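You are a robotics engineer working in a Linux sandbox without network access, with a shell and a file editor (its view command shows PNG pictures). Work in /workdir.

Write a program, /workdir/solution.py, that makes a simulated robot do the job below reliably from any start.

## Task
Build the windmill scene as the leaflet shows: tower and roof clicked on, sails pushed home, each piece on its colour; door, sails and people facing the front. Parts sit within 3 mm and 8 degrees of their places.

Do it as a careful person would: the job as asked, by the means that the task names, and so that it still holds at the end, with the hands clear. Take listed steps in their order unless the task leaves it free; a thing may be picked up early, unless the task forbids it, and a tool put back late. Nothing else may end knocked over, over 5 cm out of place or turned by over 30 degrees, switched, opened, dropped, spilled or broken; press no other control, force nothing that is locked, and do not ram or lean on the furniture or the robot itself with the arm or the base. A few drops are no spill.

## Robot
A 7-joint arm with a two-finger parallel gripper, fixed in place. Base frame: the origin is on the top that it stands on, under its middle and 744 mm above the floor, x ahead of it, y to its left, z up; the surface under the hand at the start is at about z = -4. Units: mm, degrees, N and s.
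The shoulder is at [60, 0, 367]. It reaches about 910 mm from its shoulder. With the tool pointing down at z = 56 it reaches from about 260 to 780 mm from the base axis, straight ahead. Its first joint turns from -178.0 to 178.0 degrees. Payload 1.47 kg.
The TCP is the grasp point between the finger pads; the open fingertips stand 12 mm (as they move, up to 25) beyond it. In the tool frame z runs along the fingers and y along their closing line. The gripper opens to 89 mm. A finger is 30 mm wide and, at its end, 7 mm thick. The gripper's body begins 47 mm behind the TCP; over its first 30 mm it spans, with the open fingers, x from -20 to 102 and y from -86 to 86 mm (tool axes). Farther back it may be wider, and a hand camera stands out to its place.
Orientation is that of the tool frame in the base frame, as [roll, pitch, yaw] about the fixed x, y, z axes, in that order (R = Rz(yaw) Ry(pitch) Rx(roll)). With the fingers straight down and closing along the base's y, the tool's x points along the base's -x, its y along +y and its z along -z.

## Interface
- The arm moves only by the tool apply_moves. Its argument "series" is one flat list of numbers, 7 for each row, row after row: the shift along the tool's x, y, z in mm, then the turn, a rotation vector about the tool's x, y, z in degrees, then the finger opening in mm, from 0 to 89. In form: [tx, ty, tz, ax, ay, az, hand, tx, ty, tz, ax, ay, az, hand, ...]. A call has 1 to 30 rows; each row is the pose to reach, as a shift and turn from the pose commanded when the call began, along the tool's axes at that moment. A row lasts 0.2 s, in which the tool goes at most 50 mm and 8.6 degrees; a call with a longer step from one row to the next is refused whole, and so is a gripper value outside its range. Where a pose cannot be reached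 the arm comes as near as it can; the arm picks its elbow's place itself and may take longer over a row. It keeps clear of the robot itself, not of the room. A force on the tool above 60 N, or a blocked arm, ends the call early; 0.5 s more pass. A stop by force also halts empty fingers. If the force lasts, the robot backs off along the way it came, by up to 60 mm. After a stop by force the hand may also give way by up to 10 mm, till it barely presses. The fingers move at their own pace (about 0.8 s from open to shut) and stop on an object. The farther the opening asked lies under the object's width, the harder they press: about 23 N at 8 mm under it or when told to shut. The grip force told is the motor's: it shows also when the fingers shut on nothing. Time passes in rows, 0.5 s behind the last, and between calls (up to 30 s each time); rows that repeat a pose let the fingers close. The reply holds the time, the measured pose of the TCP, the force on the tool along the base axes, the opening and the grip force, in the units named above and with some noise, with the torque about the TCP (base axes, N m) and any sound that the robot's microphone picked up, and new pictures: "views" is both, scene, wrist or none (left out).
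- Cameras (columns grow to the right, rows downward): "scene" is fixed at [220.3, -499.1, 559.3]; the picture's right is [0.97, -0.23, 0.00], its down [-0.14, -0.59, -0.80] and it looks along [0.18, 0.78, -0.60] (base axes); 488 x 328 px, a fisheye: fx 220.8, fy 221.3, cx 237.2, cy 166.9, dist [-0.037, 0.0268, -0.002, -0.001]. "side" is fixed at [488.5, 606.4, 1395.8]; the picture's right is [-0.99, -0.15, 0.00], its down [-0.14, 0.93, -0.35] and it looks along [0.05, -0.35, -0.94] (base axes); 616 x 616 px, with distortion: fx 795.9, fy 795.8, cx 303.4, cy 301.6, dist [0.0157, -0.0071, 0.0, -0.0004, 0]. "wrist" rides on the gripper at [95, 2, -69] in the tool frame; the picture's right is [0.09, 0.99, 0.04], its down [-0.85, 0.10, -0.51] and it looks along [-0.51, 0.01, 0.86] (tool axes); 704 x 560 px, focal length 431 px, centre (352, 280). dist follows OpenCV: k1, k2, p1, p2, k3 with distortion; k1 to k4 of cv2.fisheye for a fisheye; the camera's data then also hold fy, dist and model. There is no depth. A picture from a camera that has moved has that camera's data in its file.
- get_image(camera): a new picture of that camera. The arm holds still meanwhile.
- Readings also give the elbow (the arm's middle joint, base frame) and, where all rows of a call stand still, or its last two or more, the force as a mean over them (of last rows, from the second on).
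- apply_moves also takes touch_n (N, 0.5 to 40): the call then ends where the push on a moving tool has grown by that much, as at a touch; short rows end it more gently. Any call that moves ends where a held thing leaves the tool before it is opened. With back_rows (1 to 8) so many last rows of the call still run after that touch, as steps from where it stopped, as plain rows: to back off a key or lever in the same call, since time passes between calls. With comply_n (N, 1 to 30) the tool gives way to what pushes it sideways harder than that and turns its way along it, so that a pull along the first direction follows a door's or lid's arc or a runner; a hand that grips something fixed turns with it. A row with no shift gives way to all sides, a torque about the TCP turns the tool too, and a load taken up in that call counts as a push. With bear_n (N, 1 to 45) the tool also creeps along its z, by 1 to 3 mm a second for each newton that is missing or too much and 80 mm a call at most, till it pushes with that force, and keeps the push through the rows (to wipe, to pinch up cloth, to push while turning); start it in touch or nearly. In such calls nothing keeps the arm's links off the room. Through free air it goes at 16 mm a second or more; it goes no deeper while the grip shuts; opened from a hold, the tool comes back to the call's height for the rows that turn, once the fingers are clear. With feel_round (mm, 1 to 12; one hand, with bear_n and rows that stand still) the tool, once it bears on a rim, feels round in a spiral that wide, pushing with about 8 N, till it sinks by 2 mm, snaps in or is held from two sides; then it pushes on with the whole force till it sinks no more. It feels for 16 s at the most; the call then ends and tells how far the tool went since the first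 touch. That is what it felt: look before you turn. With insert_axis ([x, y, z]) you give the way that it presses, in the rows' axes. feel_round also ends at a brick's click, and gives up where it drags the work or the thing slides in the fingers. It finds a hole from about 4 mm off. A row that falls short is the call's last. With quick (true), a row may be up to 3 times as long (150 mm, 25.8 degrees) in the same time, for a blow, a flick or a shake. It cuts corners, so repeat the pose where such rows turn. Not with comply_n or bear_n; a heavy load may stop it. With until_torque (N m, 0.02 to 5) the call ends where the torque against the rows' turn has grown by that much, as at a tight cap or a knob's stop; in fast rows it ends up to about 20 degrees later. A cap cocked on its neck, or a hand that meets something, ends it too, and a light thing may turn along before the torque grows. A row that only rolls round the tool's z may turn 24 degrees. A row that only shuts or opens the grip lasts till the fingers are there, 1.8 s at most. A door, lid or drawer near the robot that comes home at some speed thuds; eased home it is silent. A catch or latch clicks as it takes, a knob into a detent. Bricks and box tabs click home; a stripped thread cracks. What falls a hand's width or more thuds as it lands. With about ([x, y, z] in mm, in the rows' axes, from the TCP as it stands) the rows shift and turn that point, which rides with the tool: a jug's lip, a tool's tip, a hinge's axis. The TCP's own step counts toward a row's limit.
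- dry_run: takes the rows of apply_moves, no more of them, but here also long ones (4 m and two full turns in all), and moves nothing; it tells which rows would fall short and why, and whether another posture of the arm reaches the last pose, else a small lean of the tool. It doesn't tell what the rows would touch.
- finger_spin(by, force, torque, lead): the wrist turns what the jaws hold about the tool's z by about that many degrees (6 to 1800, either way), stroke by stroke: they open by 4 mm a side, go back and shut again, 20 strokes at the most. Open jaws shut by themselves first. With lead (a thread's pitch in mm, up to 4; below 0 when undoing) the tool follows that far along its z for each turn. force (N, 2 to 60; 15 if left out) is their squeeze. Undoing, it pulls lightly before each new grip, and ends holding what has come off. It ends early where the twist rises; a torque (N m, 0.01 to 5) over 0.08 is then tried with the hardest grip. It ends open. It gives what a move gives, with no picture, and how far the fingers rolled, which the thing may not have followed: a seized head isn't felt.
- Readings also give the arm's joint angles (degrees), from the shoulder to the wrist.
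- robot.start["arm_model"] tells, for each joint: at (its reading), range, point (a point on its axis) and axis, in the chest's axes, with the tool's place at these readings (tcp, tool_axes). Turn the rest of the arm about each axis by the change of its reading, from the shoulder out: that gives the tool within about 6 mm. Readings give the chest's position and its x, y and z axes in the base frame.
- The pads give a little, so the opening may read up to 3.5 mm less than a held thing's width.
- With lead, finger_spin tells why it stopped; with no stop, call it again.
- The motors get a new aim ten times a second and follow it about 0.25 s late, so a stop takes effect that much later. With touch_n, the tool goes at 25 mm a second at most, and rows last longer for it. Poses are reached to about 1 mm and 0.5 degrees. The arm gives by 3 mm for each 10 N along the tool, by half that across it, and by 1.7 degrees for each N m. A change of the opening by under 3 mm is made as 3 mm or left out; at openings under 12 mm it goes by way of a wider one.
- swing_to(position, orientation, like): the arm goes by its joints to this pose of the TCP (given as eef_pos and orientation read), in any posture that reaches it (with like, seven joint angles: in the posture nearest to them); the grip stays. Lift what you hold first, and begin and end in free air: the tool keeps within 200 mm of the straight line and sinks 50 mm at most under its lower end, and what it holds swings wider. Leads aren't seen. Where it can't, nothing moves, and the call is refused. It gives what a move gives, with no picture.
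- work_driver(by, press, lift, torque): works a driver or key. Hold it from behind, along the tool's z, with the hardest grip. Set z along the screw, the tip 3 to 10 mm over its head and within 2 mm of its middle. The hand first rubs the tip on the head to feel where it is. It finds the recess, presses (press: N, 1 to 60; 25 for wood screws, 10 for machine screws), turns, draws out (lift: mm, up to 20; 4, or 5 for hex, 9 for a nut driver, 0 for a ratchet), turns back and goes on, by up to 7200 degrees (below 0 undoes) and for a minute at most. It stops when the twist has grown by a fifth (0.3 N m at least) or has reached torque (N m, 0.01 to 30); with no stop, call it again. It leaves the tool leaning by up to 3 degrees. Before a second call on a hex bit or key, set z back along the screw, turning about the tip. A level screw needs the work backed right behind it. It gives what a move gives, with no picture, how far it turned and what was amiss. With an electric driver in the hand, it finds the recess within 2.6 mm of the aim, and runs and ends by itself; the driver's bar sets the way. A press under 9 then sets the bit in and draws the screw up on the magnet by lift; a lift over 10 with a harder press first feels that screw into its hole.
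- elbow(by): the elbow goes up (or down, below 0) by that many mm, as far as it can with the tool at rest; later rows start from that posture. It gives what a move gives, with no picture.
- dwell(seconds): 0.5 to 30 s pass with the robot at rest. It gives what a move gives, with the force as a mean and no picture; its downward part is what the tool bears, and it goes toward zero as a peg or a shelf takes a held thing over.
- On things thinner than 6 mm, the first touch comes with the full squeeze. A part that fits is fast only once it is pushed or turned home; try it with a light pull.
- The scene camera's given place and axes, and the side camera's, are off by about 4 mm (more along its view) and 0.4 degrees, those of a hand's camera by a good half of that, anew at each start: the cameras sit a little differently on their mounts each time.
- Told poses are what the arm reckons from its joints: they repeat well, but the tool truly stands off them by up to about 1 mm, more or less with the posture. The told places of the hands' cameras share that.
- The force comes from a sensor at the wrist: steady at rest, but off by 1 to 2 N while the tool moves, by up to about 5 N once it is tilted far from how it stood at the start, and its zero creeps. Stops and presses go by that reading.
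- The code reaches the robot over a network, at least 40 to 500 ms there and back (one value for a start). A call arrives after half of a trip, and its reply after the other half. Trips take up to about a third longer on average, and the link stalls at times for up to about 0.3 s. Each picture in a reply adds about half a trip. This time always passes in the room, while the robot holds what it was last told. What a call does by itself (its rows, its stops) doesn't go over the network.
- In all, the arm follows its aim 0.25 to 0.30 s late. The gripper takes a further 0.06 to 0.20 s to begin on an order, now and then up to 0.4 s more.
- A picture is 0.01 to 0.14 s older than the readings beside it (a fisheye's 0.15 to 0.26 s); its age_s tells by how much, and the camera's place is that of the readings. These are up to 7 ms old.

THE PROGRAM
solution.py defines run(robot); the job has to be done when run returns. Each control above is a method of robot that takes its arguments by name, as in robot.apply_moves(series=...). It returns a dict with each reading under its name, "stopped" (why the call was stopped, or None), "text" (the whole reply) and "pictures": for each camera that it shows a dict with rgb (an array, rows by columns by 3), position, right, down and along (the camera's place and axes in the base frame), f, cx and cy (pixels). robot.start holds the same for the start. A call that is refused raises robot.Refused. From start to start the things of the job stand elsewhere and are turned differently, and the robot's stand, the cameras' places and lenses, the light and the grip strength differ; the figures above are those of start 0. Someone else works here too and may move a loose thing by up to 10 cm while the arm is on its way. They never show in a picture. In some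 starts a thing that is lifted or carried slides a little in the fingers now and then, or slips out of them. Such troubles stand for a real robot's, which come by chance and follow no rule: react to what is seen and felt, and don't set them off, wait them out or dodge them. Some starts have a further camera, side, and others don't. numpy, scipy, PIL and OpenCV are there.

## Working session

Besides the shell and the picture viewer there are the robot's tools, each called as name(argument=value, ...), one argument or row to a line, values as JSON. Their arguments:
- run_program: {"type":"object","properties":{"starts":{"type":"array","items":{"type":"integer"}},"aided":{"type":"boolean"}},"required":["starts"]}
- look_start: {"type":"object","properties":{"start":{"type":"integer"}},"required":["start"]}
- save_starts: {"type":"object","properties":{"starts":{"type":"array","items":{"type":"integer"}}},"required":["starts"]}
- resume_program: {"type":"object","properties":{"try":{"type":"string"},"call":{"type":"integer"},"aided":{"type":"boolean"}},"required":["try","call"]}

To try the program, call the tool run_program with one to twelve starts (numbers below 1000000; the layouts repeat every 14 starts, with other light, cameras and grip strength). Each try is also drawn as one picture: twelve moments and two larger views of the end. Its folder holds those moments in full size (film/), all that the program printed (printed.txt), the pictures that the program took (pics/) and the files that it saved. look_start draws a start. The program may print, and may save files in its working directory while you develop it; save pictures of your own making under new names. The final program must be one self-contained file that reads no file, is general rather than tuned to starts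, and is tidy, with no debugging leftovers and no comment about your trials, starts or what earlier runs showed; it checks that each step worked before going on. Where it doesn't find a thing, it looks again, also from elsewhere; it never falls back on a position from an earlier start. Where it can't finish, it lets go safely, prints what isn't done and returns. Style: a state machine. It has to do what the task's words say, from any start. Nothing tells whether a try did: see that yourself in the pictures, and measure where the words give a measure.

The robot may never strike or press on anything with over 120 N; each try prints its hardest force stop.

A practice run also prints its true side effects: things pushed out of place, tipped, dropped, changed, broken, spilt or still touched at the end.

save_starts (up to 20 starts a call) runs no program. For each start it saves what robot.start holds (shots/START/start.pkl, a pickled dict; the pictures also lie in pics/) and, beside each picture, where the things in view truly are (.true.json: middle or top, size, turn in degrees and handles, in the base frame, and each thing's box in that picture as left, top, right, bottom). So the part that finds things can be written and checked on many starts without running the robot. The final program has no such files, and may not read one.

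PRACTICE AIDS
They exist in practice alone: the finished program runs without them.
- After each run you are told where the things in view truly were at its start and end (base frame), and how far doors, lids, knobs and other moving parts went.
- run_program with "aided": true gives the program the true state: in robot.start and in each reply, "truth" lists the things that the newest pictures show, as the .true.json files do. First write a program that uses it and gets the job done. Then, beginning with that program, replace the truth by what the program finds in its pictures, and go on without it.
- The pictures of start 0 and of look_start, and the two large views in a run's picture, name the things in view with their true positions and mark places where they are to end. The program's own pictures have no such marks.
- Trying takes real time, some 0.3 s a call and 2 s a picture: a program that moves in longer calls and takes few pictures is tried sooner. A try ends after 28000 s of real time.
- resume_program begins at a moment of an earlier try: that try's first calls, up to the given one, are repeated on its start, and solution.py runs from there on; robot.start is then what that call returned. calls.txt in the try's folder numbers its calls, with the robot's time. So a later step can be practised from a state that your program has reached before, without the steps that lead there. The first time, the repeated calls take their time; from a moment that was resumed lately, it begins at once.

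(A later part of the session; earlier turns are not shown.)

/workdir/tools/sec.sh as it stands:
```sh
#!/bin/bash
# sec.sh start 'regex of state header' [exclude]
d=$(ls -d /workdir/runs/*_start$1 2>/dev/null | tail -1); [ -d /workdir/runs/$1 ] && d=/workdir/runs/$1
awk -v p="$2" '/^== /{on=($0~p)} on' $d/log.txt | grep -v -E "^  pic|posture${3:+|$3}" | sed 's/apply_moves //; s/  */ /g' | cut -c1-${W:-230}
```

View /workdir/tmp/a.png

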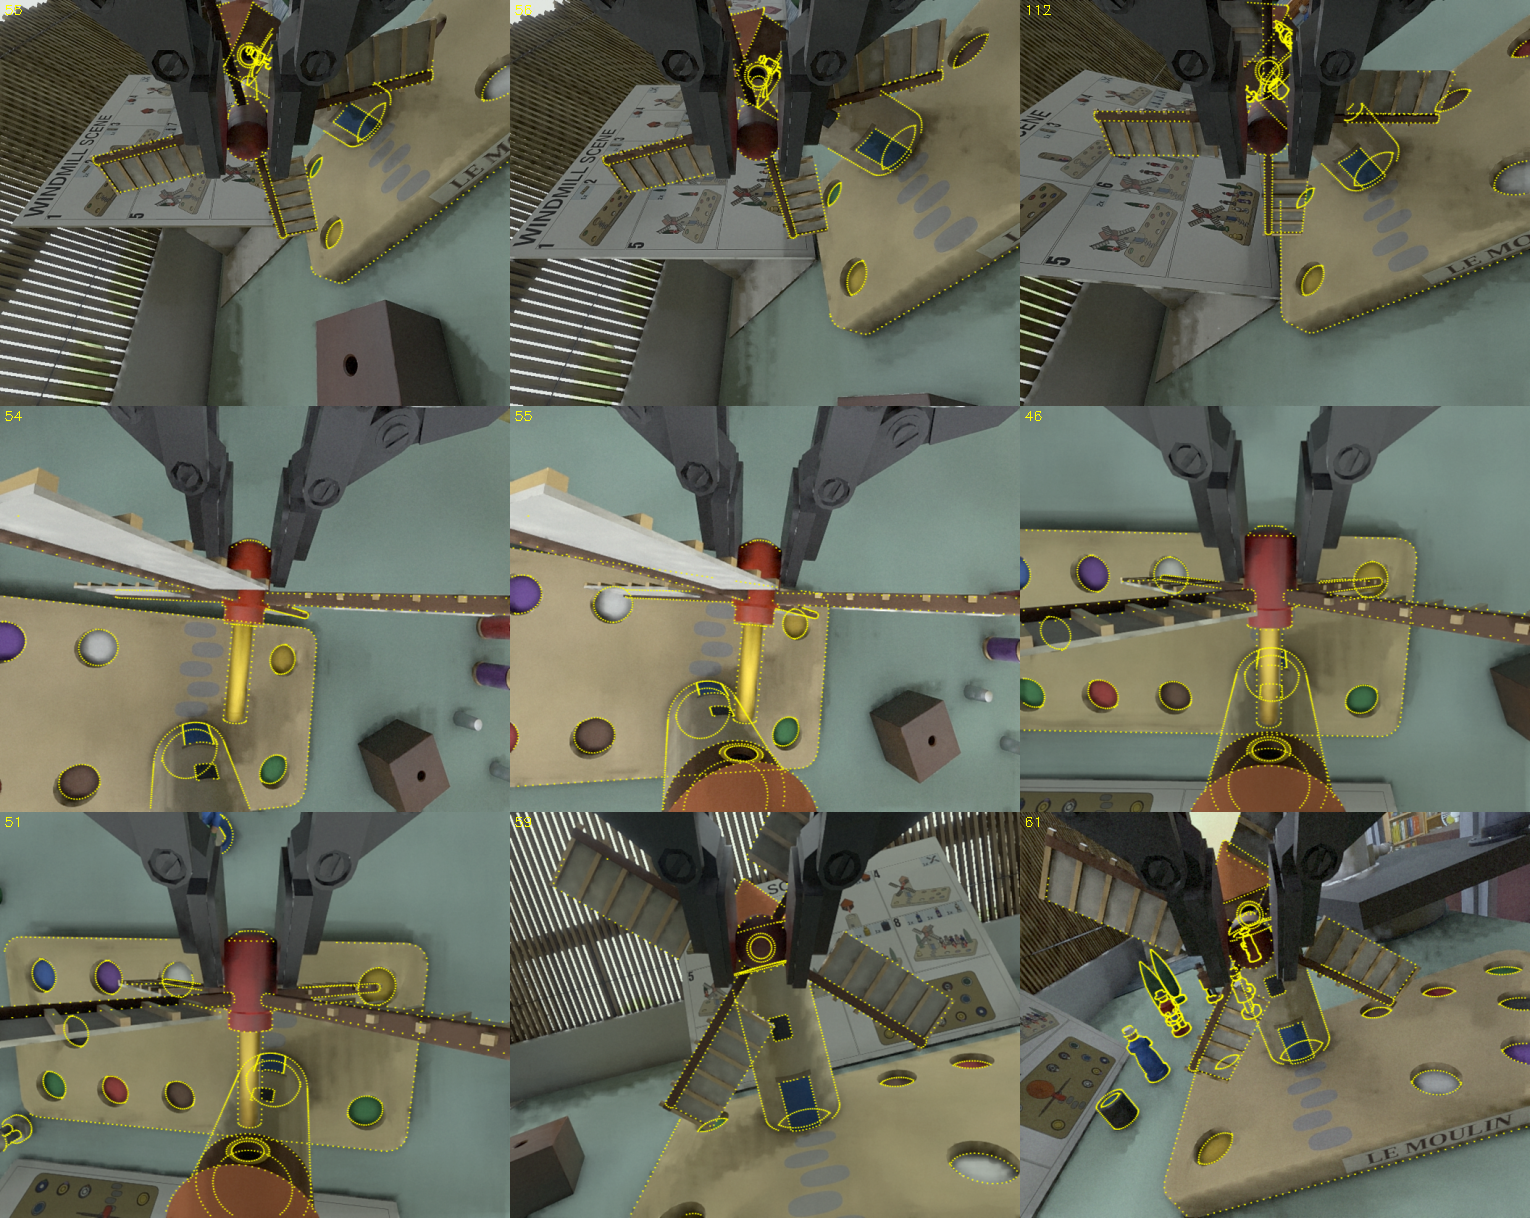

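```bash
cd /workdir && W=150 tools/sec.sh 45 'PICK sails|SEAT sails' 'refit (hill|tower)|off' | head -34;  W=150 tools/sec.sh 46 'PICK sails|SEAT sails' 'refit (hill|tower)|off' | head -34
```

```text
== PICK sails call 247 t 284 cpu 26
 grip cost 6.0 pitch 60 aside 13 h 32 spin 165 [11.8 67.8 10.6 47.3 18.3 49.7 86.8]
 confirm_place sails 1 q 0.44 [-0.6 0.9 0. ] [-0. -0. 0.] ERR [0. 0.1 0.2] yaw -0.2 tilt 36.0/36
 253 [32.8 17.2 66.9 -0. 0. 0. 32.6] at [784.1, 290.1, 67.3] F [-0.08, -0.33, 0.28] w 32.5 
 gripped 20.1 27.1 of 20.6
== SEAT sails call 256 t 300 cpu 29
 measure_load sails 1 q 0.29 [ 0. -0.5 -0. ] [ 0. -0. -6.4] ERR [-0.2 -0. -0.6] yaw -7.1 tilt 89.8/90
 measure_load sails 1 q 0.28 [-1.1 -0.7 0.2] [ 0.4 0. -8.6] ERR [-0.2 0.3 -1.6] yaw 7.4 tilt 89.9/90
 refit roof 0 q 0.00 [-0. -0. -0.] [ 0. 0. -0.] ERR [-1. -0.1 1.9] yaw 0.9 tilt 0.0/0
 262 [31.5 -0.3 17.5 -0.1 0. 0.1 0. ] at [561.8, 179.5, 165.1] F [-0.02, -0.06, -0.02] w 20.1 
 measure_load sails 1 q 0.29 [-0. -0.4 -0.1] [ 0. -0.3 -5.7] ERR [-0.3 -0.3 -0.4] yaw 3.2 tilt 90.1/90
 measure_load sails 1 q 0.32 [-1.7 -0.2 0. ] [-0. 0.2 -8.5] ERR [ 0.1 0.2 -2.2] yaw 33.3 tilt 89.6/90
 refit roof 0 q 0.00 [0. 0. 0.] [ 0. 0. -0.] ERR [-0.8 -0.3 1.8] yaw 0.9 tilt 0.0/0
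 264 [ 9.6 -0.5 3.8 -0.5 0.2 -0.3 0. ] at [568.5, 171.0, 166.8] F [-0.15, -0.25, -0.06] w 20.1 
 265 [42.2 -0. 24.4 -0. -0. -0. 0. ] at [571.9, 165.9, 166.2] F [-0.1, 0.3, 0.0] w 20.1 stopped in row 7: touc 
 266 [0 0 0 0 0 0 0] at [590.4, 142.0, 166.1] F [-0.99, 0.89, -0.69] w 20.1 stopped in row 2: it sank and bears again, or is held from two sides; the 
 measure_load sails 1 q 0.18 [-3.9 -0. -0. ] [-0. 0.2 -0.4] ERR [-0.6 2.2 -5.1] yaw -6.7 tilt 89.4/87
 measure_load sails 1 q 0.37 [-0.7 -0.3 0.8] [ 1.7 -0.9 -0. ] ERR [ 2.1 1.6 -9.7] yaw 7.9 tilt 85.1/87
 refit roof 1 q 0.21 [-0.3 -0.1 -0. ] [ 0. -0. -0.] ERR [-5.6 6.9 1.6] yaw 1.8 tilt 0.0/0
 268 [-6. 0. -3.4 -0. -0. 0. 0. ] at [586.1, 147.8, 165.9] F [0.0, -0.1, 0.4] w 20.1 
 269 [-25.3 -7.6 -19.1 -17.1 5.6 -9.2 0. ] at [572.5, 177.1, 171.5] F [-0.35, -0.15, -0.08] w 20.1 
 270 [39.8 -1.5 28. 0. -0. 0. 0. ] at [585.3, 158.9, 171.6] F [-0.2, 0.1, 0.0] w 20.1 stopped in row 16: tou 
 271 [0 0 0 0 0 0 0] at [595.9, 145.6, 172.1] F [-1.19, 1.68, 0.15] w 20.1 stopped in row 2: it sank and bears again, or is held from two sides; the c
 measure_load sails 1 q 0.19 [-0.6 -0.4 -0. ] [0. 0.6 0.4] ERR [ -2.9 1.2 -10.1] yaw 4.9 tilt 89.3/89
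 measure_load sails 1 q 0.28 [1.2 0.2 1.7] [-1.4 9.6 -0.4] ERR [-2.6 1.4 -5.1] yaw -18.0 tilt 104.4/89
 refit roof 1 q 0.13 [ 0.5 -0.2 0. ] [0. 0. 0.] ERR [-21.3 27.5 1.7] yaw 7.8 tilt 0.0/0
 273 [-17.8 0.7 -12.5 0. 0. 0. 0. ] at [582.3, 164.8, 172.1] F [-0.3, -0.1, -0.2] w 20.1 
 274 [-11.6 0.4 -7.8 0.1 -0. 0.2 0. ] at [574.4, 175.5, 171.7] F [-0.13, 0.09, 0.08] w 20.1 
 275 [39.8 -1.5 28. 0. -0. -0. 0. ] at [602.3, 137.6, 171.6] F [-0.3, -0.1, 0.2] w 20.1 stopped in row 30: tou 
 276 [ 0. 0. -0. 0. -0. -0. 0.] at [602.2, 138.3, 171.7] F [-0.17, 0.0, 0.1] w 20.1 
 277 [-0.2 -0. 0.2 0. -0. -0. 0. ] at [602.2, 138.3, 171.7] F [-0.19, -0.01, 0.09] w 20.1 
 278 [-0.2 -0. 0.2 0. -0. -0. 0. ] at [602.2, 138.3, 171.7] F [-0.19, -0.02, 0.11] w 20.1 
 279 [-0.2 -0. 0.2 0. -0. -0. 0. ] at [602.4, 138.3, 170.5] F [-0.11, -0.04, 0.0] w 20.1 
 280 [-0.2 -0. 0.3 0. -0. -0. 0. ] at [602.4, 138.3, 170.5] F [-0.17, -0.05, 0.0] w 20.1 
== PICK sails call 183 t 233 cpu 23
 grip cost 3.1 pitch 45 aside 11 h 32 spin 90 [ 44.5 59. -16.8 63.1 -32.7 69.1 -68. ]
 confirm_place sails 1 q 0.47 [ 0.3 0.7 -0. ] [0. 0. 0.] ERR [ 0.1 -0.6 0.7] yaw -0.5 tilt 0.1/0
 190 [54.1 -0.1 54. 0. 0. 0. 33. ] at [689.1, 251.7, 84.1] F [0.16, -0.13, 0.05] w 33.1 
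 gripped 20.5 27.4 of 21.0
== SEAT sails call 193 t 251 cpu 25
 measure_load sails 1 q 0.30 [-0. -0.3 0.3] [-0. -0.1 -4.1] ERR [-0.1 -0.7 0.3] yaw -0.3 tilt 90.1/90
 measure_load sails 1 q 0.25 [-0.6 0.5 0.5] [-0.9 2.2 -1.5] ERR [ 2.2 -2.1 -1.8] yaw -1.5 tilt 93.8/90
 refit roof 0 q 0.00 [0. 0. 0.] [0. 0. 0.] ERR [-0.3 -1.3 2. ] yaw -0.3 tilt 0.0/0
 199 [25.2 -0.2 24.2 -0.1 0. 0.1 0. ] at [427.3, 136.1, 163.8] F [0.2, -0.17, -0.57] w 20.5 
 measure_load sails 1 q 0.30 [-0. -0.3 0.3] [-0. -0.1 -4.2] ERR [-0.9 -0.9 1.3] yaw -0.3 tilt 90.1/90
 measure_load sails 1 q 0.29 [-5. 0. 0.4] [1. 1.4 2.7] ERR [ 1.1 -1.2 0.5] yaw -0.5 tilt 106.5/90
 refit roof 0 q 0.00 [-0. 0. 0.] [0. 0. 0.] ERR [-0.3 -1.2 2.2] yaw -0.2 tilt 0.0/0
 201 [ 7.4 -0.2 7.2 -0.1 -0.1 -0.2 0. ] at [435.2, 129.8, 163.0] F [0.05, -0.14, -0.58] w 20.5 
 202 [35. 0.1 35.1 -0. 0. 0. 0. ] at [470.0, 101.9, 163.4] F [-0.1, 0.3, -0.2] w 20.5 stopped in row 29: tou 
 203 [ 0. -0. 0. 0. 0. 0. 0.] at [470.0, 101.9, 163.2] F [-0.03, -0.01, -0.44] w 20.5 
 204 [-0.2 -0. 0.2 0. 0. 0. 0. ] at [470.0, 101.9, 163.2] F [-0.06, -0.03, -0.47] w 20.5 
 205 [-0.2 -0. 0.2 0. 0. 0. 0. ] at [470.0, 101.9, 163.2] F [-0.05, -0.03, -0.46] w 20.5 
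 206 [-0.2 -0. 0.2 0. 0. 0. 0. ] at [470.0, 101.9, 163.2] F [-0.06, -0.05, -0.45] w 20.5 
 207 [-0.2 -0. 0.2 0. 0. 0. 0. ] at [469.9, 102.1, 162.2] F [-0.11, -0.18, 0.29] w 20.5 
 208 [-0.1 0. 0.1 0. 0. 0. 0. ] at [469.9, 102.2, 162.5] F [-0.39, -0.04, 0.78] w 20.5 
 209 [ 0. -0. 0. 0. 0. 0. 33.] at [469.9, 102.2, 162.4] F [-0.01, -0.02, 0.14] w 32.9 
 210 [-63.2 0.3 -63.7 0.2 0.1 0.1 33. ] at [400.0, 158.6, 162.6] F [0.1, -0.5, -0.2] w 32.9 
== PICK sails call 217 t 293 cpu 27
 grip cost 2.7 pitch 45 aside 11 h 32 spin 90 [ 43.7 8.6 3.2 145.6 -66.7 54. 138.6]
 confirm_place sails 1 q 0.33 [-0.4 1. 0. ] [-0. 0. 0.] ERR [ 0.4 -1. 0.5] yaw -0.7 tilt 92.2/92
 224 [52. -0.6 56.1 -0. 0. -0. 33. ] at [471.2, 102.5, 160.5] F [0.17, -0.06, -0.09] w 32.9 
 gripped 20.0 28.1 of 21.0
== SEAT sails call 227 t 309 cpu 29
 measure_load sails 1 q 0.29 [-0. -0.1 0.6] [-0. 0.4 -3.1] ERR [-0.1 -0.8 0.7] yaw -0.2 tilt 89.7/89
 measure_load sails 1 q 0.34 [ 2.7 -0. 0.1] [ 0. 0.2 -3.8] ERR [ 0.6 -0.8 -2.5] yaw -0.1 tilt 89.9/89
 refit roof 0 q 0.00 [0. 0. 0.] [0. 0. 0.] ERR [ 0. -1.7 1.5] yaw -0.3 tilt 0.0/0
 232 [27.3 -1.6 22.3 -5.6 0.1 -5.5 0. ] at [429.0, 136.7, 165.6] F [0.27, -0.24, -0.74] w 20.0 
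 measure_load sails 1 q 0.32 [-0. -0.6 -0. ] [-0. 0.3 -0.8] ERR [-0.1 -1. -2.3] yaw -0.2 tilt 89.6/89
```

```bash
cd /workdir && ls && wc -l src/*.py && cat build.sh && cat src/60_job.py
```

```text
__pycache__
build.sh
exp
pics
runs
shots
solution.py
src
start0
tmp
tools
  119 src/00_head.py
   50 src/05_paint.py
  160 src/10_shape.py
  163 src/15_kit.py
  191 src/20_view.py
  360 src/30_scene.py
  171 src/40_body.py
  192 src/45_arm.py
   77 src/50_eye.py
   45 src/55_grip.py
  353 src/60_job.py
 1881 total
#!/bin/sh
cd /workdir
if [ "$1" = final ]; then cat src/*.py > solution.py; else cat src/*.py exp/trace.py > solution.py; fi
python -m py_compile solution.py && (python -m pyflakes solution.py 2>/dev/null; wc -l solution.py)

# ---------------------------------------------------------------- the job

TRIES = 8                               # how often a part is gone for before it is given up
NEAR_ENOUGH, TRUE_ENOUGH = 2.2, 4.5     # how far a seated part may be seen from its place, in mm and degrees
RESTING, LIGHT_TOUCH, HARDEST_PRESS = 1.5, 3, 50        # forces in N
NUDGES = np.vstack([np.zeros((3, 3)), 1.2 * heading(np.arange(0, 360, 60)), 2.3 * heading(np.arange(30, 390, 40))])


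class State(Enum):
    MAP = auto()        # survey the table and measure the hill
    CHOOSE = auto()     # take up the next part in the leaflet's order
    SEARCH = auto()     # find what is not where it was
    INSPECT = auto()    # look closely at how the part stands
    PICK = auto()
    PARK = auto()       # stand it on the table, to be gripped anew
    SEAT = auto()
    CHECK = auto()      # look closely at how it sits
    PRESS = auto()
    REVIEW = auto()     # look over the whole scene
    RECOVER = auto()
    FINISH = auto()
    DONE = auto()


class Builder:
    """The state machine.  Each state is the method of its name, and gives the next state."""

    def __init__(self, robot):
        self.arm, self.scene = Arm(robot), Scene(Camera(robot.start))
        self.eye = Eye(self.arm, self.scene)
        self.random = np.random.default_rng(0)
        self.part = self.way_out = self.parking = None
        self.visits, self.unfound = Counter(), set()

    def run(self):
        state = State.MAP
        while state is not State.DONE:
            self.visits[state] += 1
            try:
                state = getattr(self, state.name.lower())()
            except Setback as setback:
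                print(f"{state.name.lower()}: {setback}")
                state = State.RECOVER if self.visits[State.RECOVER] < 40 else State.FINISH

    def map(self):
        arm, scene, start = self.arm, self.scene, origin(pose_in(self.arm.robot.start))
        if self.visits[State.MAP] > 3:
            return State.FINISH
        outward = (origin(arm.pose) - arm.chain.shoulder) * [1, 1, 0]
        arm.move_by((400 - arm.pose[2, 3]) * Z - unit(outward) * max(0, norm(outward) - 380))
        views = self.eye.survey(13 * (self.visits[State.MAP] - 1))
        scene.camera.balance(views, start)
        scene.hill.set_loose(scene.find_hill(views))
        if scene.measure_hill(views, (16, 8, 4, 2)) < FOUND:
            scene.hill.pose = None
            raise Setback("the hill was not found")
        scene.map_table(views)
        scene.lay_out_parts()
        for part in scene.parts:
            scene.search(part, views)
        scene.map_clutter(views)
        close = []
        for outlook in (OVERHEAD, ACROSS, ACROSS, DETAIL, DETAIL):
            close += self.eye.look(scene.hill.middle, scene.hill, outlook, close)
        scene.measure_hill(close, (10, 5, 3, 2))
        scene.lay_out_parts()
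        return State.CHOOSE

    def choose(self):
        if not self.scene.parts:
            return State.MAP
        wanted = [part for part in self.scene.parts if not part.done and part.tries < TRIES
                  and (part.host.done or part.host is self.scene.hill)]
        if not wanted:
            return State.REVIEW
        self.part = wanted[0]
        self.part.tries += 1
        if self.part.lost or self.scene.lost() - self.unfound:
            return State.SEARCH
        return State.CHECK if self.part.seated else State.INSPECT

    def search(self):
        scene, hill = self.scene, self.scene.hill
        views = self.eye.survey(self.random.uniform(-15, 15))
        if hill.lost and views and not scene.refit(hill, views):
            scene.move(hill, scene.find_hill(views))
            scene.refit(hill, views)
        for part in scene.parts:
            if part.lost and not part.seated:
                scene.search(part, views)
            if part.lost:
                place, close = hill.middle if part.pose is None else part.middle, []
                for outlook in (OVERHEAD, OVERHEAD, ACROSS, ACROSS):
                    close += self.eye.look(place, part, outlook, close)
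                if not (part.seated and scene.measure_seated(part, close)):
                    scene.search(part, close + views * part.seated)
        self.unfound = scene.lost()
        scene.map_clutter(views)
        return State.CHOOSE

    def inspect(self):
        scene, part, views = self.scene, self.part, []
        standing = tilt_of(part.pose) < 15
        side = bearing(rotate(part.pose, -Y if standing else Z)) if part.kind.marks else None
        for _ in range(2):
            views += self.look_at(part, views, None if views else side)
        if not scene.search(part, views):
            part.lose()
            return State.CHOOSE
        part.front_seen = not part.kind.marks
        for _ in range(4 if part.kind.marks and tilt_of(part.pose) < 15 else 0):
            side = yaw_of(part.pose) - 90 if scene.find_front(part, views) else None
            part.front_seen = side is not None
            if part.front_seen and any(abs(wrap(bearing(origin(view.pose) - part.middle) - side)) < 55 for view in views):
                break
            views += self.look_at(part, views, side)
        return State.PICK

    def look_at(self, part, earlier, side):
        views = self.eye.look(part.middle, part, CLOSE, earlier, side)
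        if part.lost:
            raise Setback(f"the {part.name} is no longer where it was")
        return views

    def pick(self):
        arm, scene, part, kind = self.arm, self.scene, self.part, self.part.kind
        lift = rotate(scene.goal(part), STANDOFF * Z) if part.seated else STANDOFF * Z
        grip, after = self.plan_pick(lift)
        arm.set_fingers(min(arm.opening, kind.width + PLAY))
        self.come_to(shift(lift) @ part.pose @ grip.pose, grip.joints)
        arm.set_fingers(kind.width + PLAY)
        self.confirm_place(self.eye.snap())
        arm.reach(shift(0.85 * lift) @ part.pose @ grip.pose)
        arm.reach(part.pose @ grip.pose, CAREFUL, touch=6)
        arm.set_fingers(0)
        if abs(arm.width + 1 - kind.width) > 7:
            arm.set_fingers(kind.width + PLAY)
            raise Setback(f"the fingers did not close on the {part.name}")
        held = inverse(arm.pose) @ part.pose
        arm.load = Load(shift(-carry(held, kind.middle)[1] * Y) @ held, kind.boxes, arm.width)
        part.set_loose(None)
        arm.move_by(0.3 * lift, CAREFUL)
        self.withdraw()
        return after

    def plan_pick(self, lift):
        """A grip for the part, and whether it goes straight to its seat with it or is first stood on the table."""
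        scene, part = self.scene, self.part
        direct = Grip(np.inf, None, None)
        if part.front_seen:
            direct = choose_grip(self.arm, scene, part, lift, scene.goal(part), part.kind.period, self.random)
        if direct.cost < (np.inf if part.tries > 1 else 12):
            return direct, State.SEAT
        self.parking = shift(scene.parking_place(part.middle))
        detour = choose_grip(self.arm, scene, part, lift, self.parking, ROUND, self.random)
        if min(direct.cost, detour.cost) == np.inf:
            raise Setback(f"there is no room to grip the {part.name}")
        return (direct, State.SEAT) if direct.cost < detour.cost + 4 else (detour, State.PARK)

    def confirm_place(self, view):
        """A last look before gripping."""
        part = self.part
        if not part.lost:
            pose, quality = sight(part.shape, self.scene.unhidden([view], part, part.middle), part.pose,
                                  shift(part.middle), [2, 2, FIXED, FIXED, FIXED, FIXED], (8, 4, 2))
            if quality > CONFIRMED and norm(origin(pose) - origin(part.pose)) < 3.5:
                part.pose = pose
                return
        raise Setback(f"the {part.name} is no longer where it was")

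    def come_to(self, standoff, joints):
        if not self.arm.travel(standoff, joints, self.scene.obstacles()):
            raise Setback("there is no clear way for the arm")
        self.way_out = standoff

    def bring_over(self, goals, dislike=0):
        """Carries the held part to the standoff of the handiest of some goals, and gives that one."""
        arm, lift = self.arm, rotate(goals[0], STANDOFF * Z)
        tools = goals @ inverse(arm.load.pose)
        joints, cost = arm.appraise(tools, lift, self.scene.obstacles(), self.part.kind.width + PLAY)
        best = np.argmin(cost + leaning(tools) + dislike)
        if cost[best] == np.inf:
            raise Setback(f"the {self.part.name} can't be put down as it is held")
        self.come_to(shift(lift) @ tools[best], joints[best])
        return goals[best]

    def measure_load(self, view, spread):
        """Finds how the part sits in the fingers.  The spread goes across the pads, between them and along its axis."""
        kind, load = self.part.kind, self.arm.load
        pinch = view.tool @ load.pose @ shift(kind.middle) @ turn(Z, bearing(load.pose[1, :3]) + 90)
        pose = spun(kind, [view], view.tool @ load.pose)
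        found = sight(kind.shape, [view], pose, pinch, spread, (8, 4, 2))
        if found.quality < FOUND:
            slipped = twisted(pose, lattice((-6, 6, 3), (0, 0, 1), (-15, 3, 3), (0, 0, 1), (-30, 30, 6), (0, 0, 1)), pinch)
            guess = slipped[resemblance(kind.shape, [view], slipped).argmax()]
            found = max(found, sight(kind.shape, [view], guess, pinch, [3, 1, 3, 1, 4, 4], (12, 8, 4, 2)), key=quality_of)
        if found.quality > CONFIRMED:
            self.arm.load = load._replace(pose=inverse(view.tool) @ found.pose)

    def park(self):
        arm, scene, part = self.arm, self.scene, self.part
        self.measure_load(self.eye.snap(), [1, 1, 2, 0.5, 3, 3])
        place, self.parking = shift(scene.parking_place(origin(arm.pose))) if self.parking is None else self.parking, None
        goal = self.bring_over(place @ turn(Z, yaw_of(scene.hill.pose) + SPINS), abs(wrap(SPINS)) / 90)
        arm.reach(shift(20 * Z) @ goal @ inverse(arm.load.pose))
        arm.move_by(-32 * Z, CREEP, touch=LIGHT_TOUCH)
        self.let_go()
        return State.CHOOSE

    def let_go(self):
        arm, part = self.arm, self.part
        part.pose, arm.load = arm.pose @ arm.load.pose, None
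        arm.set_fingers(part.kind.width + PLAY)
        self.withdraw()

    def withdraw(self):
        if self.way_out is not None:
            way_out, self.way_out = self.way_out, None
            if not self.arm.slide(way_out):
                self.arm.slide(way_out)

    def seat(self):
        arm, scene, part, kind = self.arm, self.scene, self.part, self.part.kind
        self.bring_over(part.alike(scene.goal(part)))
        views = self.take_aim([], [FIXED, 1, 2, FIXED, 2, 2])
        arm.reach(self.aim(kind.sunk + 14))
        views = self.take_aim(views, [FIXED, 1, 2, FIXED, 2, 2])
        for number, nudge in enumerate(NUDGES):
            arm.reach(self.aim(kind.sunk + 4, nudge), CAREFUL)
            axis, free_force = rotate(scene.goal(part), Z), arm.force
            arm.move_by(-(kind.sunk + 9) * axis, CREEP, touch=LIGHT_TOUCH)
            limit = min(kind.sunk / 2 + 0.75, 6) if kind.press else 3.5
            short = (origin(arm.pose) - origin(self.aim(0))) @ axis
            if short > limit:
                arm.feel_round(-axis, 3)
            if (origin(arm.pose) - origin(self.aim(0))) @ axis < limit:
                break
            if number < 2:
                arm.load = arm.load._replace(pose=arm.load.pose @ shift(np.clip(kind.sunk - short, -3, 3) * Z))
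                self.take_aim(views[1:], [2, 1, FIXED, FIXED, 2, 2])
            arm.move_by((kind.sunk + 4 - min(short, kind.sunk)) * axis, CAREFUL)
        else:
            raise Setback(f"the {part.name} does not go in")
        part.seated, part.clicked = True, "snap" in arm.heard
        arm.move_by(0 * Z, rest=2)
        for _ in range(10):
            step = arm.give_way(axis, free_force + RESTING * Z)
            if norm(step) < 0.1:
                break
            arm.move_by(step, rest=2)
        self.let_go()
        return State.CHECK

    def aim(self, clearance, nudge=0):
        """The tool's pose that holds the part so far short of its place."""
        arm = self.arm
        return self.scene.goal(self.part, arm.pose @ arm.load.pose) @ shift(clearance * Z + nudge) @ inverse(arm.load.pose)

    def take_aim(self, earlier, spread):
        """Measures the held part and its seat in a new picture.  Gives the views of the seat."""
        view = self.eye.snap()
        self.measure_load(view, spread)
        views = earlier + [view.behind([(self.part.kind.shape, view.tool @ self.arm.load.pose)])]
        self.confirm_host(self.part.host, views)
        return views

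    def confirm_host(self, host, views):
        if not self.scene.refit(host, views):
            self.scene.hill.lose()
            raise Setback("the hill is no longer where it was")

    def check(self):
        part, views = self.part, []
        front = yaw_of(self.scene.hill.pose) - 90
        for _ in range(2):
            views += self.look_at(part, views, None if part.kind.period == ROUND else front)
        self.confirm_host(part.host, views)
        if not self.scene.measure_seated(part, views):
            part.lose()
            raise Setback(f"the {part.name} is not in its place")
        if not self.scene.sits_well(part, NEAR_ENOUGH, TRUE_ENOUGH) and not part.clicked and part.tries < TRIES:
            part.tries, part.front_seen = part.tries + 1, True
            return State.PICK
        if part.kind.press and not part.clicked:
            return State.PRESS
        part.done = True
        return State.CHOOSE

    def press(self):
        arm, part = self.arm, self.part
        height, opening = part.kind.press
        pitches = np.repeat(PITCHES[3:-3], len(SPINS))
        tools = upright(part.pose) @ np.vstack([pinches(height, pitch, 13 * np.sign(pitch), opening) for pitch in PITCHES[3:-3]])
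        joints, cost = arm.appraise(tools, 50 * Z, self.scene.obstacles(part), opening)
        best = np.argmin(cost + abs(pitches) / 2 + abs(joints - arm.joints).max(1) / 150)
        if cost[best] == np.inf:
            raise Setback(f"there is no room to press the {part.name}")
        arm.set_fingers(opening)
        self.come_to(shift(50 * Z) @ tools[best], joints[best])
        self.confirm_host(part, [self.eye.snap()])
        arm.reach(shift(12 * Z) @ tools[best])
        free_force = arm.force
        arm.move_by(-24 * Z, CREEP, touch=LIGHT_TOUCH)
        for _ in range(22):
            arm.move_by(arm.give_way(Z, free_force) - 2 * Z, rest=1)
            part.clicked = "snap" in arm.heard
            if part.clicked or arm.stopped or (arm.force - free_force)[2] > HARDEST_PRESS:
                break
        self.withdraw()
        if not part.clicked:
            raise Setback(f"the {part.name} did not click")
        return State.CHECK

    def review(self):
        scene, views = self.scene, []
        front = yaw_of(scene.hill.pose) - 90
        for outlook, side in ((ACROSS, front - 40), (ACROSS, front + 40), (OVERHEAD, front), (ACROSS, front + 180)):
            views += self.eye.look(scene.hill.middle + 50 * Z, scene.hill, outlook, views, side)
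        self.confirm_host(scene.hill, views)
        for part in scene.parts:
            if part.done and not (scene.measure_seated(part, views) and scene.sits_well(part, 3, 6)):
                part.done = self.visits[State.REVIEW] > 2
        again = any(not part.done and part.tries < TRIES for part in scene.parts) and self.visits[State.REVIEW] < 3
        return State.CHOOSE if again else State.FINISH

    def recover(self):
        arm = self.arm
        if arm.load and not arm.holds():
            arm.load, self.part.pose = None, shift([*origin(arm.pose)[:2], self.scene.ground(origin(arm.pose))])
            self.part.lose()
            arm.set_fingers(self.part.kind.width + PLAY)
        self.withdraw()
        return State.PARK if arm.load else State.CHOOSE

    def finish(self):
        arm = self.arm
        try:
            if arm.load:
                arm.move_by((self.scene.table - arm.pose[2, 3]) * Z, CAREFUL, touch=LIGHT_TOUCH)
                self.way_out = shift(STANDOFF * Z) @ arm.pose
                self.let_go()
            joints = np.array([arm.joints[0], -30, 0, 110, 0, 70, 0])
            arm.travel(arm.chain.poses(joints[None])[0], joints, self.scene.obstacles())
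        except Setback as setback:
            print(f"finish: {setback}")
        undone = [part.name for part in self.scene.parts or [self.scene.hill] if not part.done]
        print(f"Not done: {', '.join(undone)}." if undone else "The scene is built.")
        return State.DONE


def run(robot):
    Builder(robot).run()
```

```bash
cd /workdir && cat src/00_head.py src/45_arm.py
```

```text
"""Builds the windmill scene of the leaflet, seeing with the wrist camera alone.

Lengths are in mm, except those of the kit's parts: these are in kit units (the
hill is 200 long) and the size of a unit is measured on the hill.  A pose is a
4 x 4 matrix.  A part's frame has its origin in the middle of its foot, z along
its axis and its front toward -y.
"""
from collections import Counter, namedtuple
from copy import copy
from enum import Enum, auto
from functools import cached_property
from itertools import product

import cv2
import numpy as np
from scipy.sparse.csgraph import dijkstra
from scipy.spatial.transform import Rotation

X, Y, Z = np.eye(3)


# ---------------------------------------------------------------- geometry

def unit(v):
    v = np.asarray(v, float)
    return v / np.maximum(np.linalg.norm(v, axis=-1, keepdims=True), 1e-12)


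def norm(v):
    return np.linalg.norm(v, axis=-1)


def dot(a, b):
    return (a * b).sum(-1)


def shift(offset):
    """The pose, or poses, of a pure translation."""
    offset = np.asarray(offset, float)
    pose = np.tile(np.eye(4), offset.shape[:-1] + (1, 1))
    pose[..., :3, 3] = offset
    return pose


def turn(axis, degrees=1.0):
    """The pose, or poses, of a rotation by the rotation vector axis * degrees."""
    vector = np.asarray(axis, float) * np.asarray(degrees, float)[..., None]
    pose = np.tile(np.eye(4), vector.shape[:-1] + (1, 1))
    matrix = Rotation.from_rotvec(vector.reshape(-1, 3), degrees=True).as_matrix()
    pose[..., :3, :3] = matrix.reshape(vector.shape[:-1] + (3, 3))
    return pose


def inverse(pose):
    return np.linalg.inv(pose)


def origin(pose):
    return pose[..., :3, 3]


def rotate(pose, vectors):
    return vectors @ np.swapaxes(pose[..., :3, :3], -1, -2)


def carry(pose, points):
    """Points of a frame, told in the frame that its pose is given in."""
    return rotate(pose, points) + (origin(pose)[..., None, :] if np.ndim(points) > 1 else origin(pose))


def turn_of(pose):
    """A pose's rotation vector in degrees."""
    return Rotation.from_matrix(pose[..., :3, :3]).as_rotvec(degrees=True)


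def angle_between(a, b):
    return np.degrees(np.arccos(np.clip(dot(unit(a), unit(b)), -1, 1)))


def bearing(v):
    return np.degrees(np.arctan2(v[..., 1], v[..., 0]))


def heading(degrees):
    a = np.radians(degrees)
    return np.stack([np.cos(a), np.sin(a), 0 * a], -1)


def wrap(degrees, period=360):
    return (degrees + period / 2) % period - period / 2


def swivel(a, b):
    """The shortest rotation that takes direction a to direction b."""
    return turn(unit(np.cross(a, b)), angle_between(a, b))


def twisted(pose, twist, pivot):
    """The pose turned by twist[3:] and shifted by twist[:3], both in the frame of the pivot."""
    return pivot @ shift(twist[..., :3]) @ turn(twist[..., 3:]) @ inverse(pivot) @ pose


def tilt_of(pose):
    return angle_between(rotate(pose, Z), Z)


def yaw_of(pose):
    return bearing(rotate(pose, X))


def upright(pose):
    return shift(origin(pose)) @ turn(Z, yaw_of(pose))


def lattice(*spans):
    """All points of a grid; each span is (from, to, step)."""
    axes = [np.linspace(a, b, 1 + int(np.ceil((b - a) / step))) for a, b, step in spans]
    return np.stack(np.meshgrid(*axes, indexing="ij"), -1).reshape(-1, len(spans))


# ---------------------------------------------------------------- moving

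BRISK, CAREFUL, CREEP = 120, 25, 6      # speeds in mm a second
ROW_TIME = 0.2
SIDE_GIVE = 0.2                         # mm that the arm gives for each newton across the tool
ROUTE_GAP, LOWEST_CRUISE = 22, 125
CRUISE_HEIGHTS = np.array([145, 250, 350])
DRAWN_IN = [(-20, 132), (-3, 106), (2, 118)]     # second and fourth joint of postures with the hand high and near
LEVERS = [14, 14, 9, 11, 5, 5, 2]       # mm that a degree of each joint can move the hand

Load = namedtuple("Load", "pose boxes width")       # a held part, in the tool's frame


class Setback(Exception):
    """A step did not work out; the robot has to look again."""


def crowding(gaps, least):
    """What it costs to come so near to things: nothing when far off, and no end under the least gap."""
    return np.where(gaps < least, np.inf, 2.5 * least ** 1.5 * (1 / np.maximum(gaps, least) - 1 / FAR))


def leaning(tools):
    """What it costs to hold the hand other than straight down."""
    return ((180 - tilt_of(tools)) / 40) ** 2


class Arm:
    """Moves the robot, and keeps its latest readings."""

    def __init__(self, robot):
        self.robot, self.chain = robot, Chain(robot.start)
        self.opening, self.load = WIDE_OPEN, None
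        self.read(robot.start)
        self.aim = self.pose

    def read(self, reading):
        self.pose, self.joints = pose_in(reading), np.array(reading["joint angles"], float)
        self.width, self.squeeze = reading["grip_width"], reading["gripper_force"]
        self.force = np.array(reading.get("mean force", reading["contact_force"]), float)
        self.stopped, self.heard = reading["stopped"], str(reading.get("heard", ""))
        if self.load and (self.width < self.load.width - 8 or "left the tool" in str(self.stopped)):
            self.aim = self.pose
            raise Setback("the part slipped from the fingers")

    def holds(self):
        """Whether the load is still between the fingers after a moment's rest."""
        return self.robot.dwell(seconds=1)["grip_width"] > 4

    def slide(self, goal, speed=BRISK, rest=0, touch=None):
        """Moves the tool straight to a pose.  Tells whether it got there without being stopped."""
        start, way = self.aim, inverse(self.aim) @ goal
        whole = np.r_[origin(way), turn_of(way)]
        count = int(np.ceil(max(min(norm(whole[:3]) / speed / ROW_TIME, 30 - rest), norm(whole[3:]) / 8, 1)))
        rows = [np.r_[whole * min(row / count, 1), self.opening] for row in range(1, count + rest + 1)]
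        guard = {"touch_n": touch} if touch else {}
        self.read(self.robot.apply_moves(series=np.ravel(rows).tolist(), **guard))
        if self.stopped and "row's line" in self.stopped:
            got = origin(inverse(start) @ self.pose) @ whole[:3] / max(whole[:3] @ whole[:3], 1e-9)
            self.aim = start @ shift(got * whole[:3]) @ turn(whole[3:], np.clip(got, 0, 1))
        else:
            self.aim = self.pose if self.stopped else goal
        return not self.stopped

    def move_by(self, offset, speed=BRISK, rest=0, touch=None):
        return self.slide(shift(offset) @ self.aim, speed, rest, touch)

    def reach(self, goal, speed=BRISK, touch=None):
        """Moves the tool straight to a pose through what should be free air."""
        if not self.slide(goal, speed, 2, touch):
            raise Setback(f"the way was not free: {self.stopped}")

    def feel_round(self, direction, force):
        """Rubs what is held round on a rim till it sinks in."""
        self.read(self.robot.apply_moves(series=[0, 0, 0, 0, 0, 0, self.opening] * 2, bear_n=force, feel_round=3,
                                         insert_axis=rotate(inverse(self.aim), direction).tolist()))
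        self.aim = self.pose

    def give_way(self, axis, force):
        """The shift that brings the force on the tool, across an axis, toward the given one."""
        push = self.force - force
        return SIDE_GIVE * (push - axis * (push @ axis))

    def set_fingers(self, opening):
        if opening != self.opening:
            self.opening = opening
            self.slide(self.aim, rest=1)

    def swing(self, joints, goal=None):
        """Turns the joints straight to a posture, in stages short enough to be predictable."""
        count = 1 + int(abs(joints - self.joints)[:6].max() / 55)
        stages = np.linspace(self.joints, joints, count + 1)[1:]
        poses = self.chain.poses(stages)
        if goal is not None:
            poses[-1] = goal
        for stage, pose in zip(stages, poses):
            angles = Rotation.from_matrix(pose[:3, :3]).as_euler("xyz", degrees=True)
            try:
                self.read(self.robot.swing_to(position=origin(pose).tolist(), orientation=angles.tolist(),
                                              like=stage.tolist()))
            except self.robot.Refused as refusal:
                raise Setback(f"a swing was refused: {refusal}")
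            self.aim = self.pose if self.stopped else pose
            if self.stopped:
                raise Setback(self.stopped)

    def appraise(self, poses, lift, obstacles, opening, spare=0):
        """The postures from which to come straight to some poses from a lift away, and what each would cost."""
        way = shift(np.outer([0, 0.2, 0.5, 1] if lift.any() else [0], lift))[:, None] @ poses
        joints, cost = np.zeros((len(poses), 7)), np.zeros(len(poses))
        for boxes, least in ((finger_boxes(opening), 2), (HAND, 4)):
            gaps = obstacles.gaps(way.reshape(-1, 4, 4), boxes).reshape(len(way), -1)
            cost += crowding(gaps.min(0), max(least, spare))
        free = np.isfinite(cost)
        if free.any():
            low, low_strain = self.chain.solve(poses[free])
            joints[free], high_strain = self.chain.solve(way[-1, free], low, 6)
            gaps = np.minimum(self.chain.gaps(low, obstacles), self.chain.gaps(joints[free], obstacles))
            cost[free] += np.maximum(low_strain, high_strain) + crowding(gaps, max(8, spare))
        return joints, cost

    def gaps(self, joints, obstacles):
        """How near the arm, the hand or its load come to anything in each posture."""
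        poses = self.chain.poses(joints)
        return np.min([self.chain.gaps(joints, obstacles),
                       *(obstacles.gaps(poses @ frame, boxes) for frame, boxes in self.solids())], 0)

    def solids(self):
        return [(np.eye(4), HAND + finger_boxes(self.width))] + ([self.load[:2]] if self.load else [])

    def heights(self, poses):
        """How low the hand or its load reach in each pose."""
        return np.min([lowest(poses @ frame, boxes) for frame, boxes in self.solids()], 0)

    def waypoints(self, ends, table):
        """Postures that a route may pass: above each of its ends, and with the arm drawn in."""
        postures = []
        for end, pose in zip(ends, self.chain.poses(ends)):
            rises = table + CRUISE_HEIGHTS - self.heights(pose[None])
            inward = -unit((origin(pose) - self.chain.shoulder) * [1, 1, 0])
            goals = shift([max(rise, 10) * (Z + share * inward) for rise in rises for share in (0, 0.7, -0.5)]) @ pose
            above, strain = self.chain.solve(goals, np.tile(end, (len(goals), 1)))
            postures += list(above[strain < 15])
        for (first, *_, last), (second, fourth) in product(np.linspace(*ends, 3), DRAWN_IN):
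            postures.append([np.clip(first, -100, 75), second, 0, fourth, 0, 180 - fourth - second, last])
        return postures

    def route_to(self, joints, obstacles):
        """The postures on the shortest clear way to a posture, or None.  Only near its ends may it pass low or close."""
        ends = np.array([self.joints, joints])
        end_poses, end_gaps = self.chain.poses(ends), self.gaps(ends, obstacles)

        def clear(postures):
            poses = self.chain.poses(postures)
            away = origin(poses)[:, None] - origin(end_poses)
            floor = np.min(self.heights(end_poses) - 25 + norm(away[..., :2]), 1)
            least = np.min(np.minimum(0.6 * end_gaps, end_gaps - 1) + 0.08 * norm(away), 1)
            fine = self.heights(poses) > np.minimum(floor, obstacles.table + LOWEST_CRUISE)
            if fine.any():
                fine[fine] = self.gaps(postures[fine], obstacles) > np.minimum(least[fine], ROUTE_GAP)
            return fine

        nodes = np.array(self.waypoints(ends, obstacles.table))
        nodes = np.vstack([ends, nodes[clear(nodes)]])
        lengths = norm((nodes[:, None] - nodes) * LEVERS)
        costs, tested = lengths + 100, set()
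        while True:
            onward, legs = dijkstra(costs, indices=1, return_predecessors=True)[1], []
            if onward[0] < 0:
                return None
            while not legs or legs[-1][1] != 1:
                start = legs[-1][1] if legs else 0
                legs.append((start, onward[start]))
            for a, b in sorted(set(legs) - tested, key=lambda leg: -lengths[leg]):
                way = np.linspace(nodes[a], nodes[b], 3 + int(lengths[a, b] / 14))
                if not (clear(way[1::6]).all() and clear(way).all()):
                    costs[a, b] = costs[b, a] = np.inf
                    break
                tested.add((a, b))
            else:
                return [nodes[b] for _, b in legs]

    def travel(self, goal, joints, obstacles):
        """Takes the tool to a pose in the given posture.  Tells whether there was a clear way."""
        route = self.route_to(joints, obstacles)
        if route is None:
            return False
        for posture in route[:-1]:
            self.swing(posture)
        self.swing(joints, goal)
        return True
```

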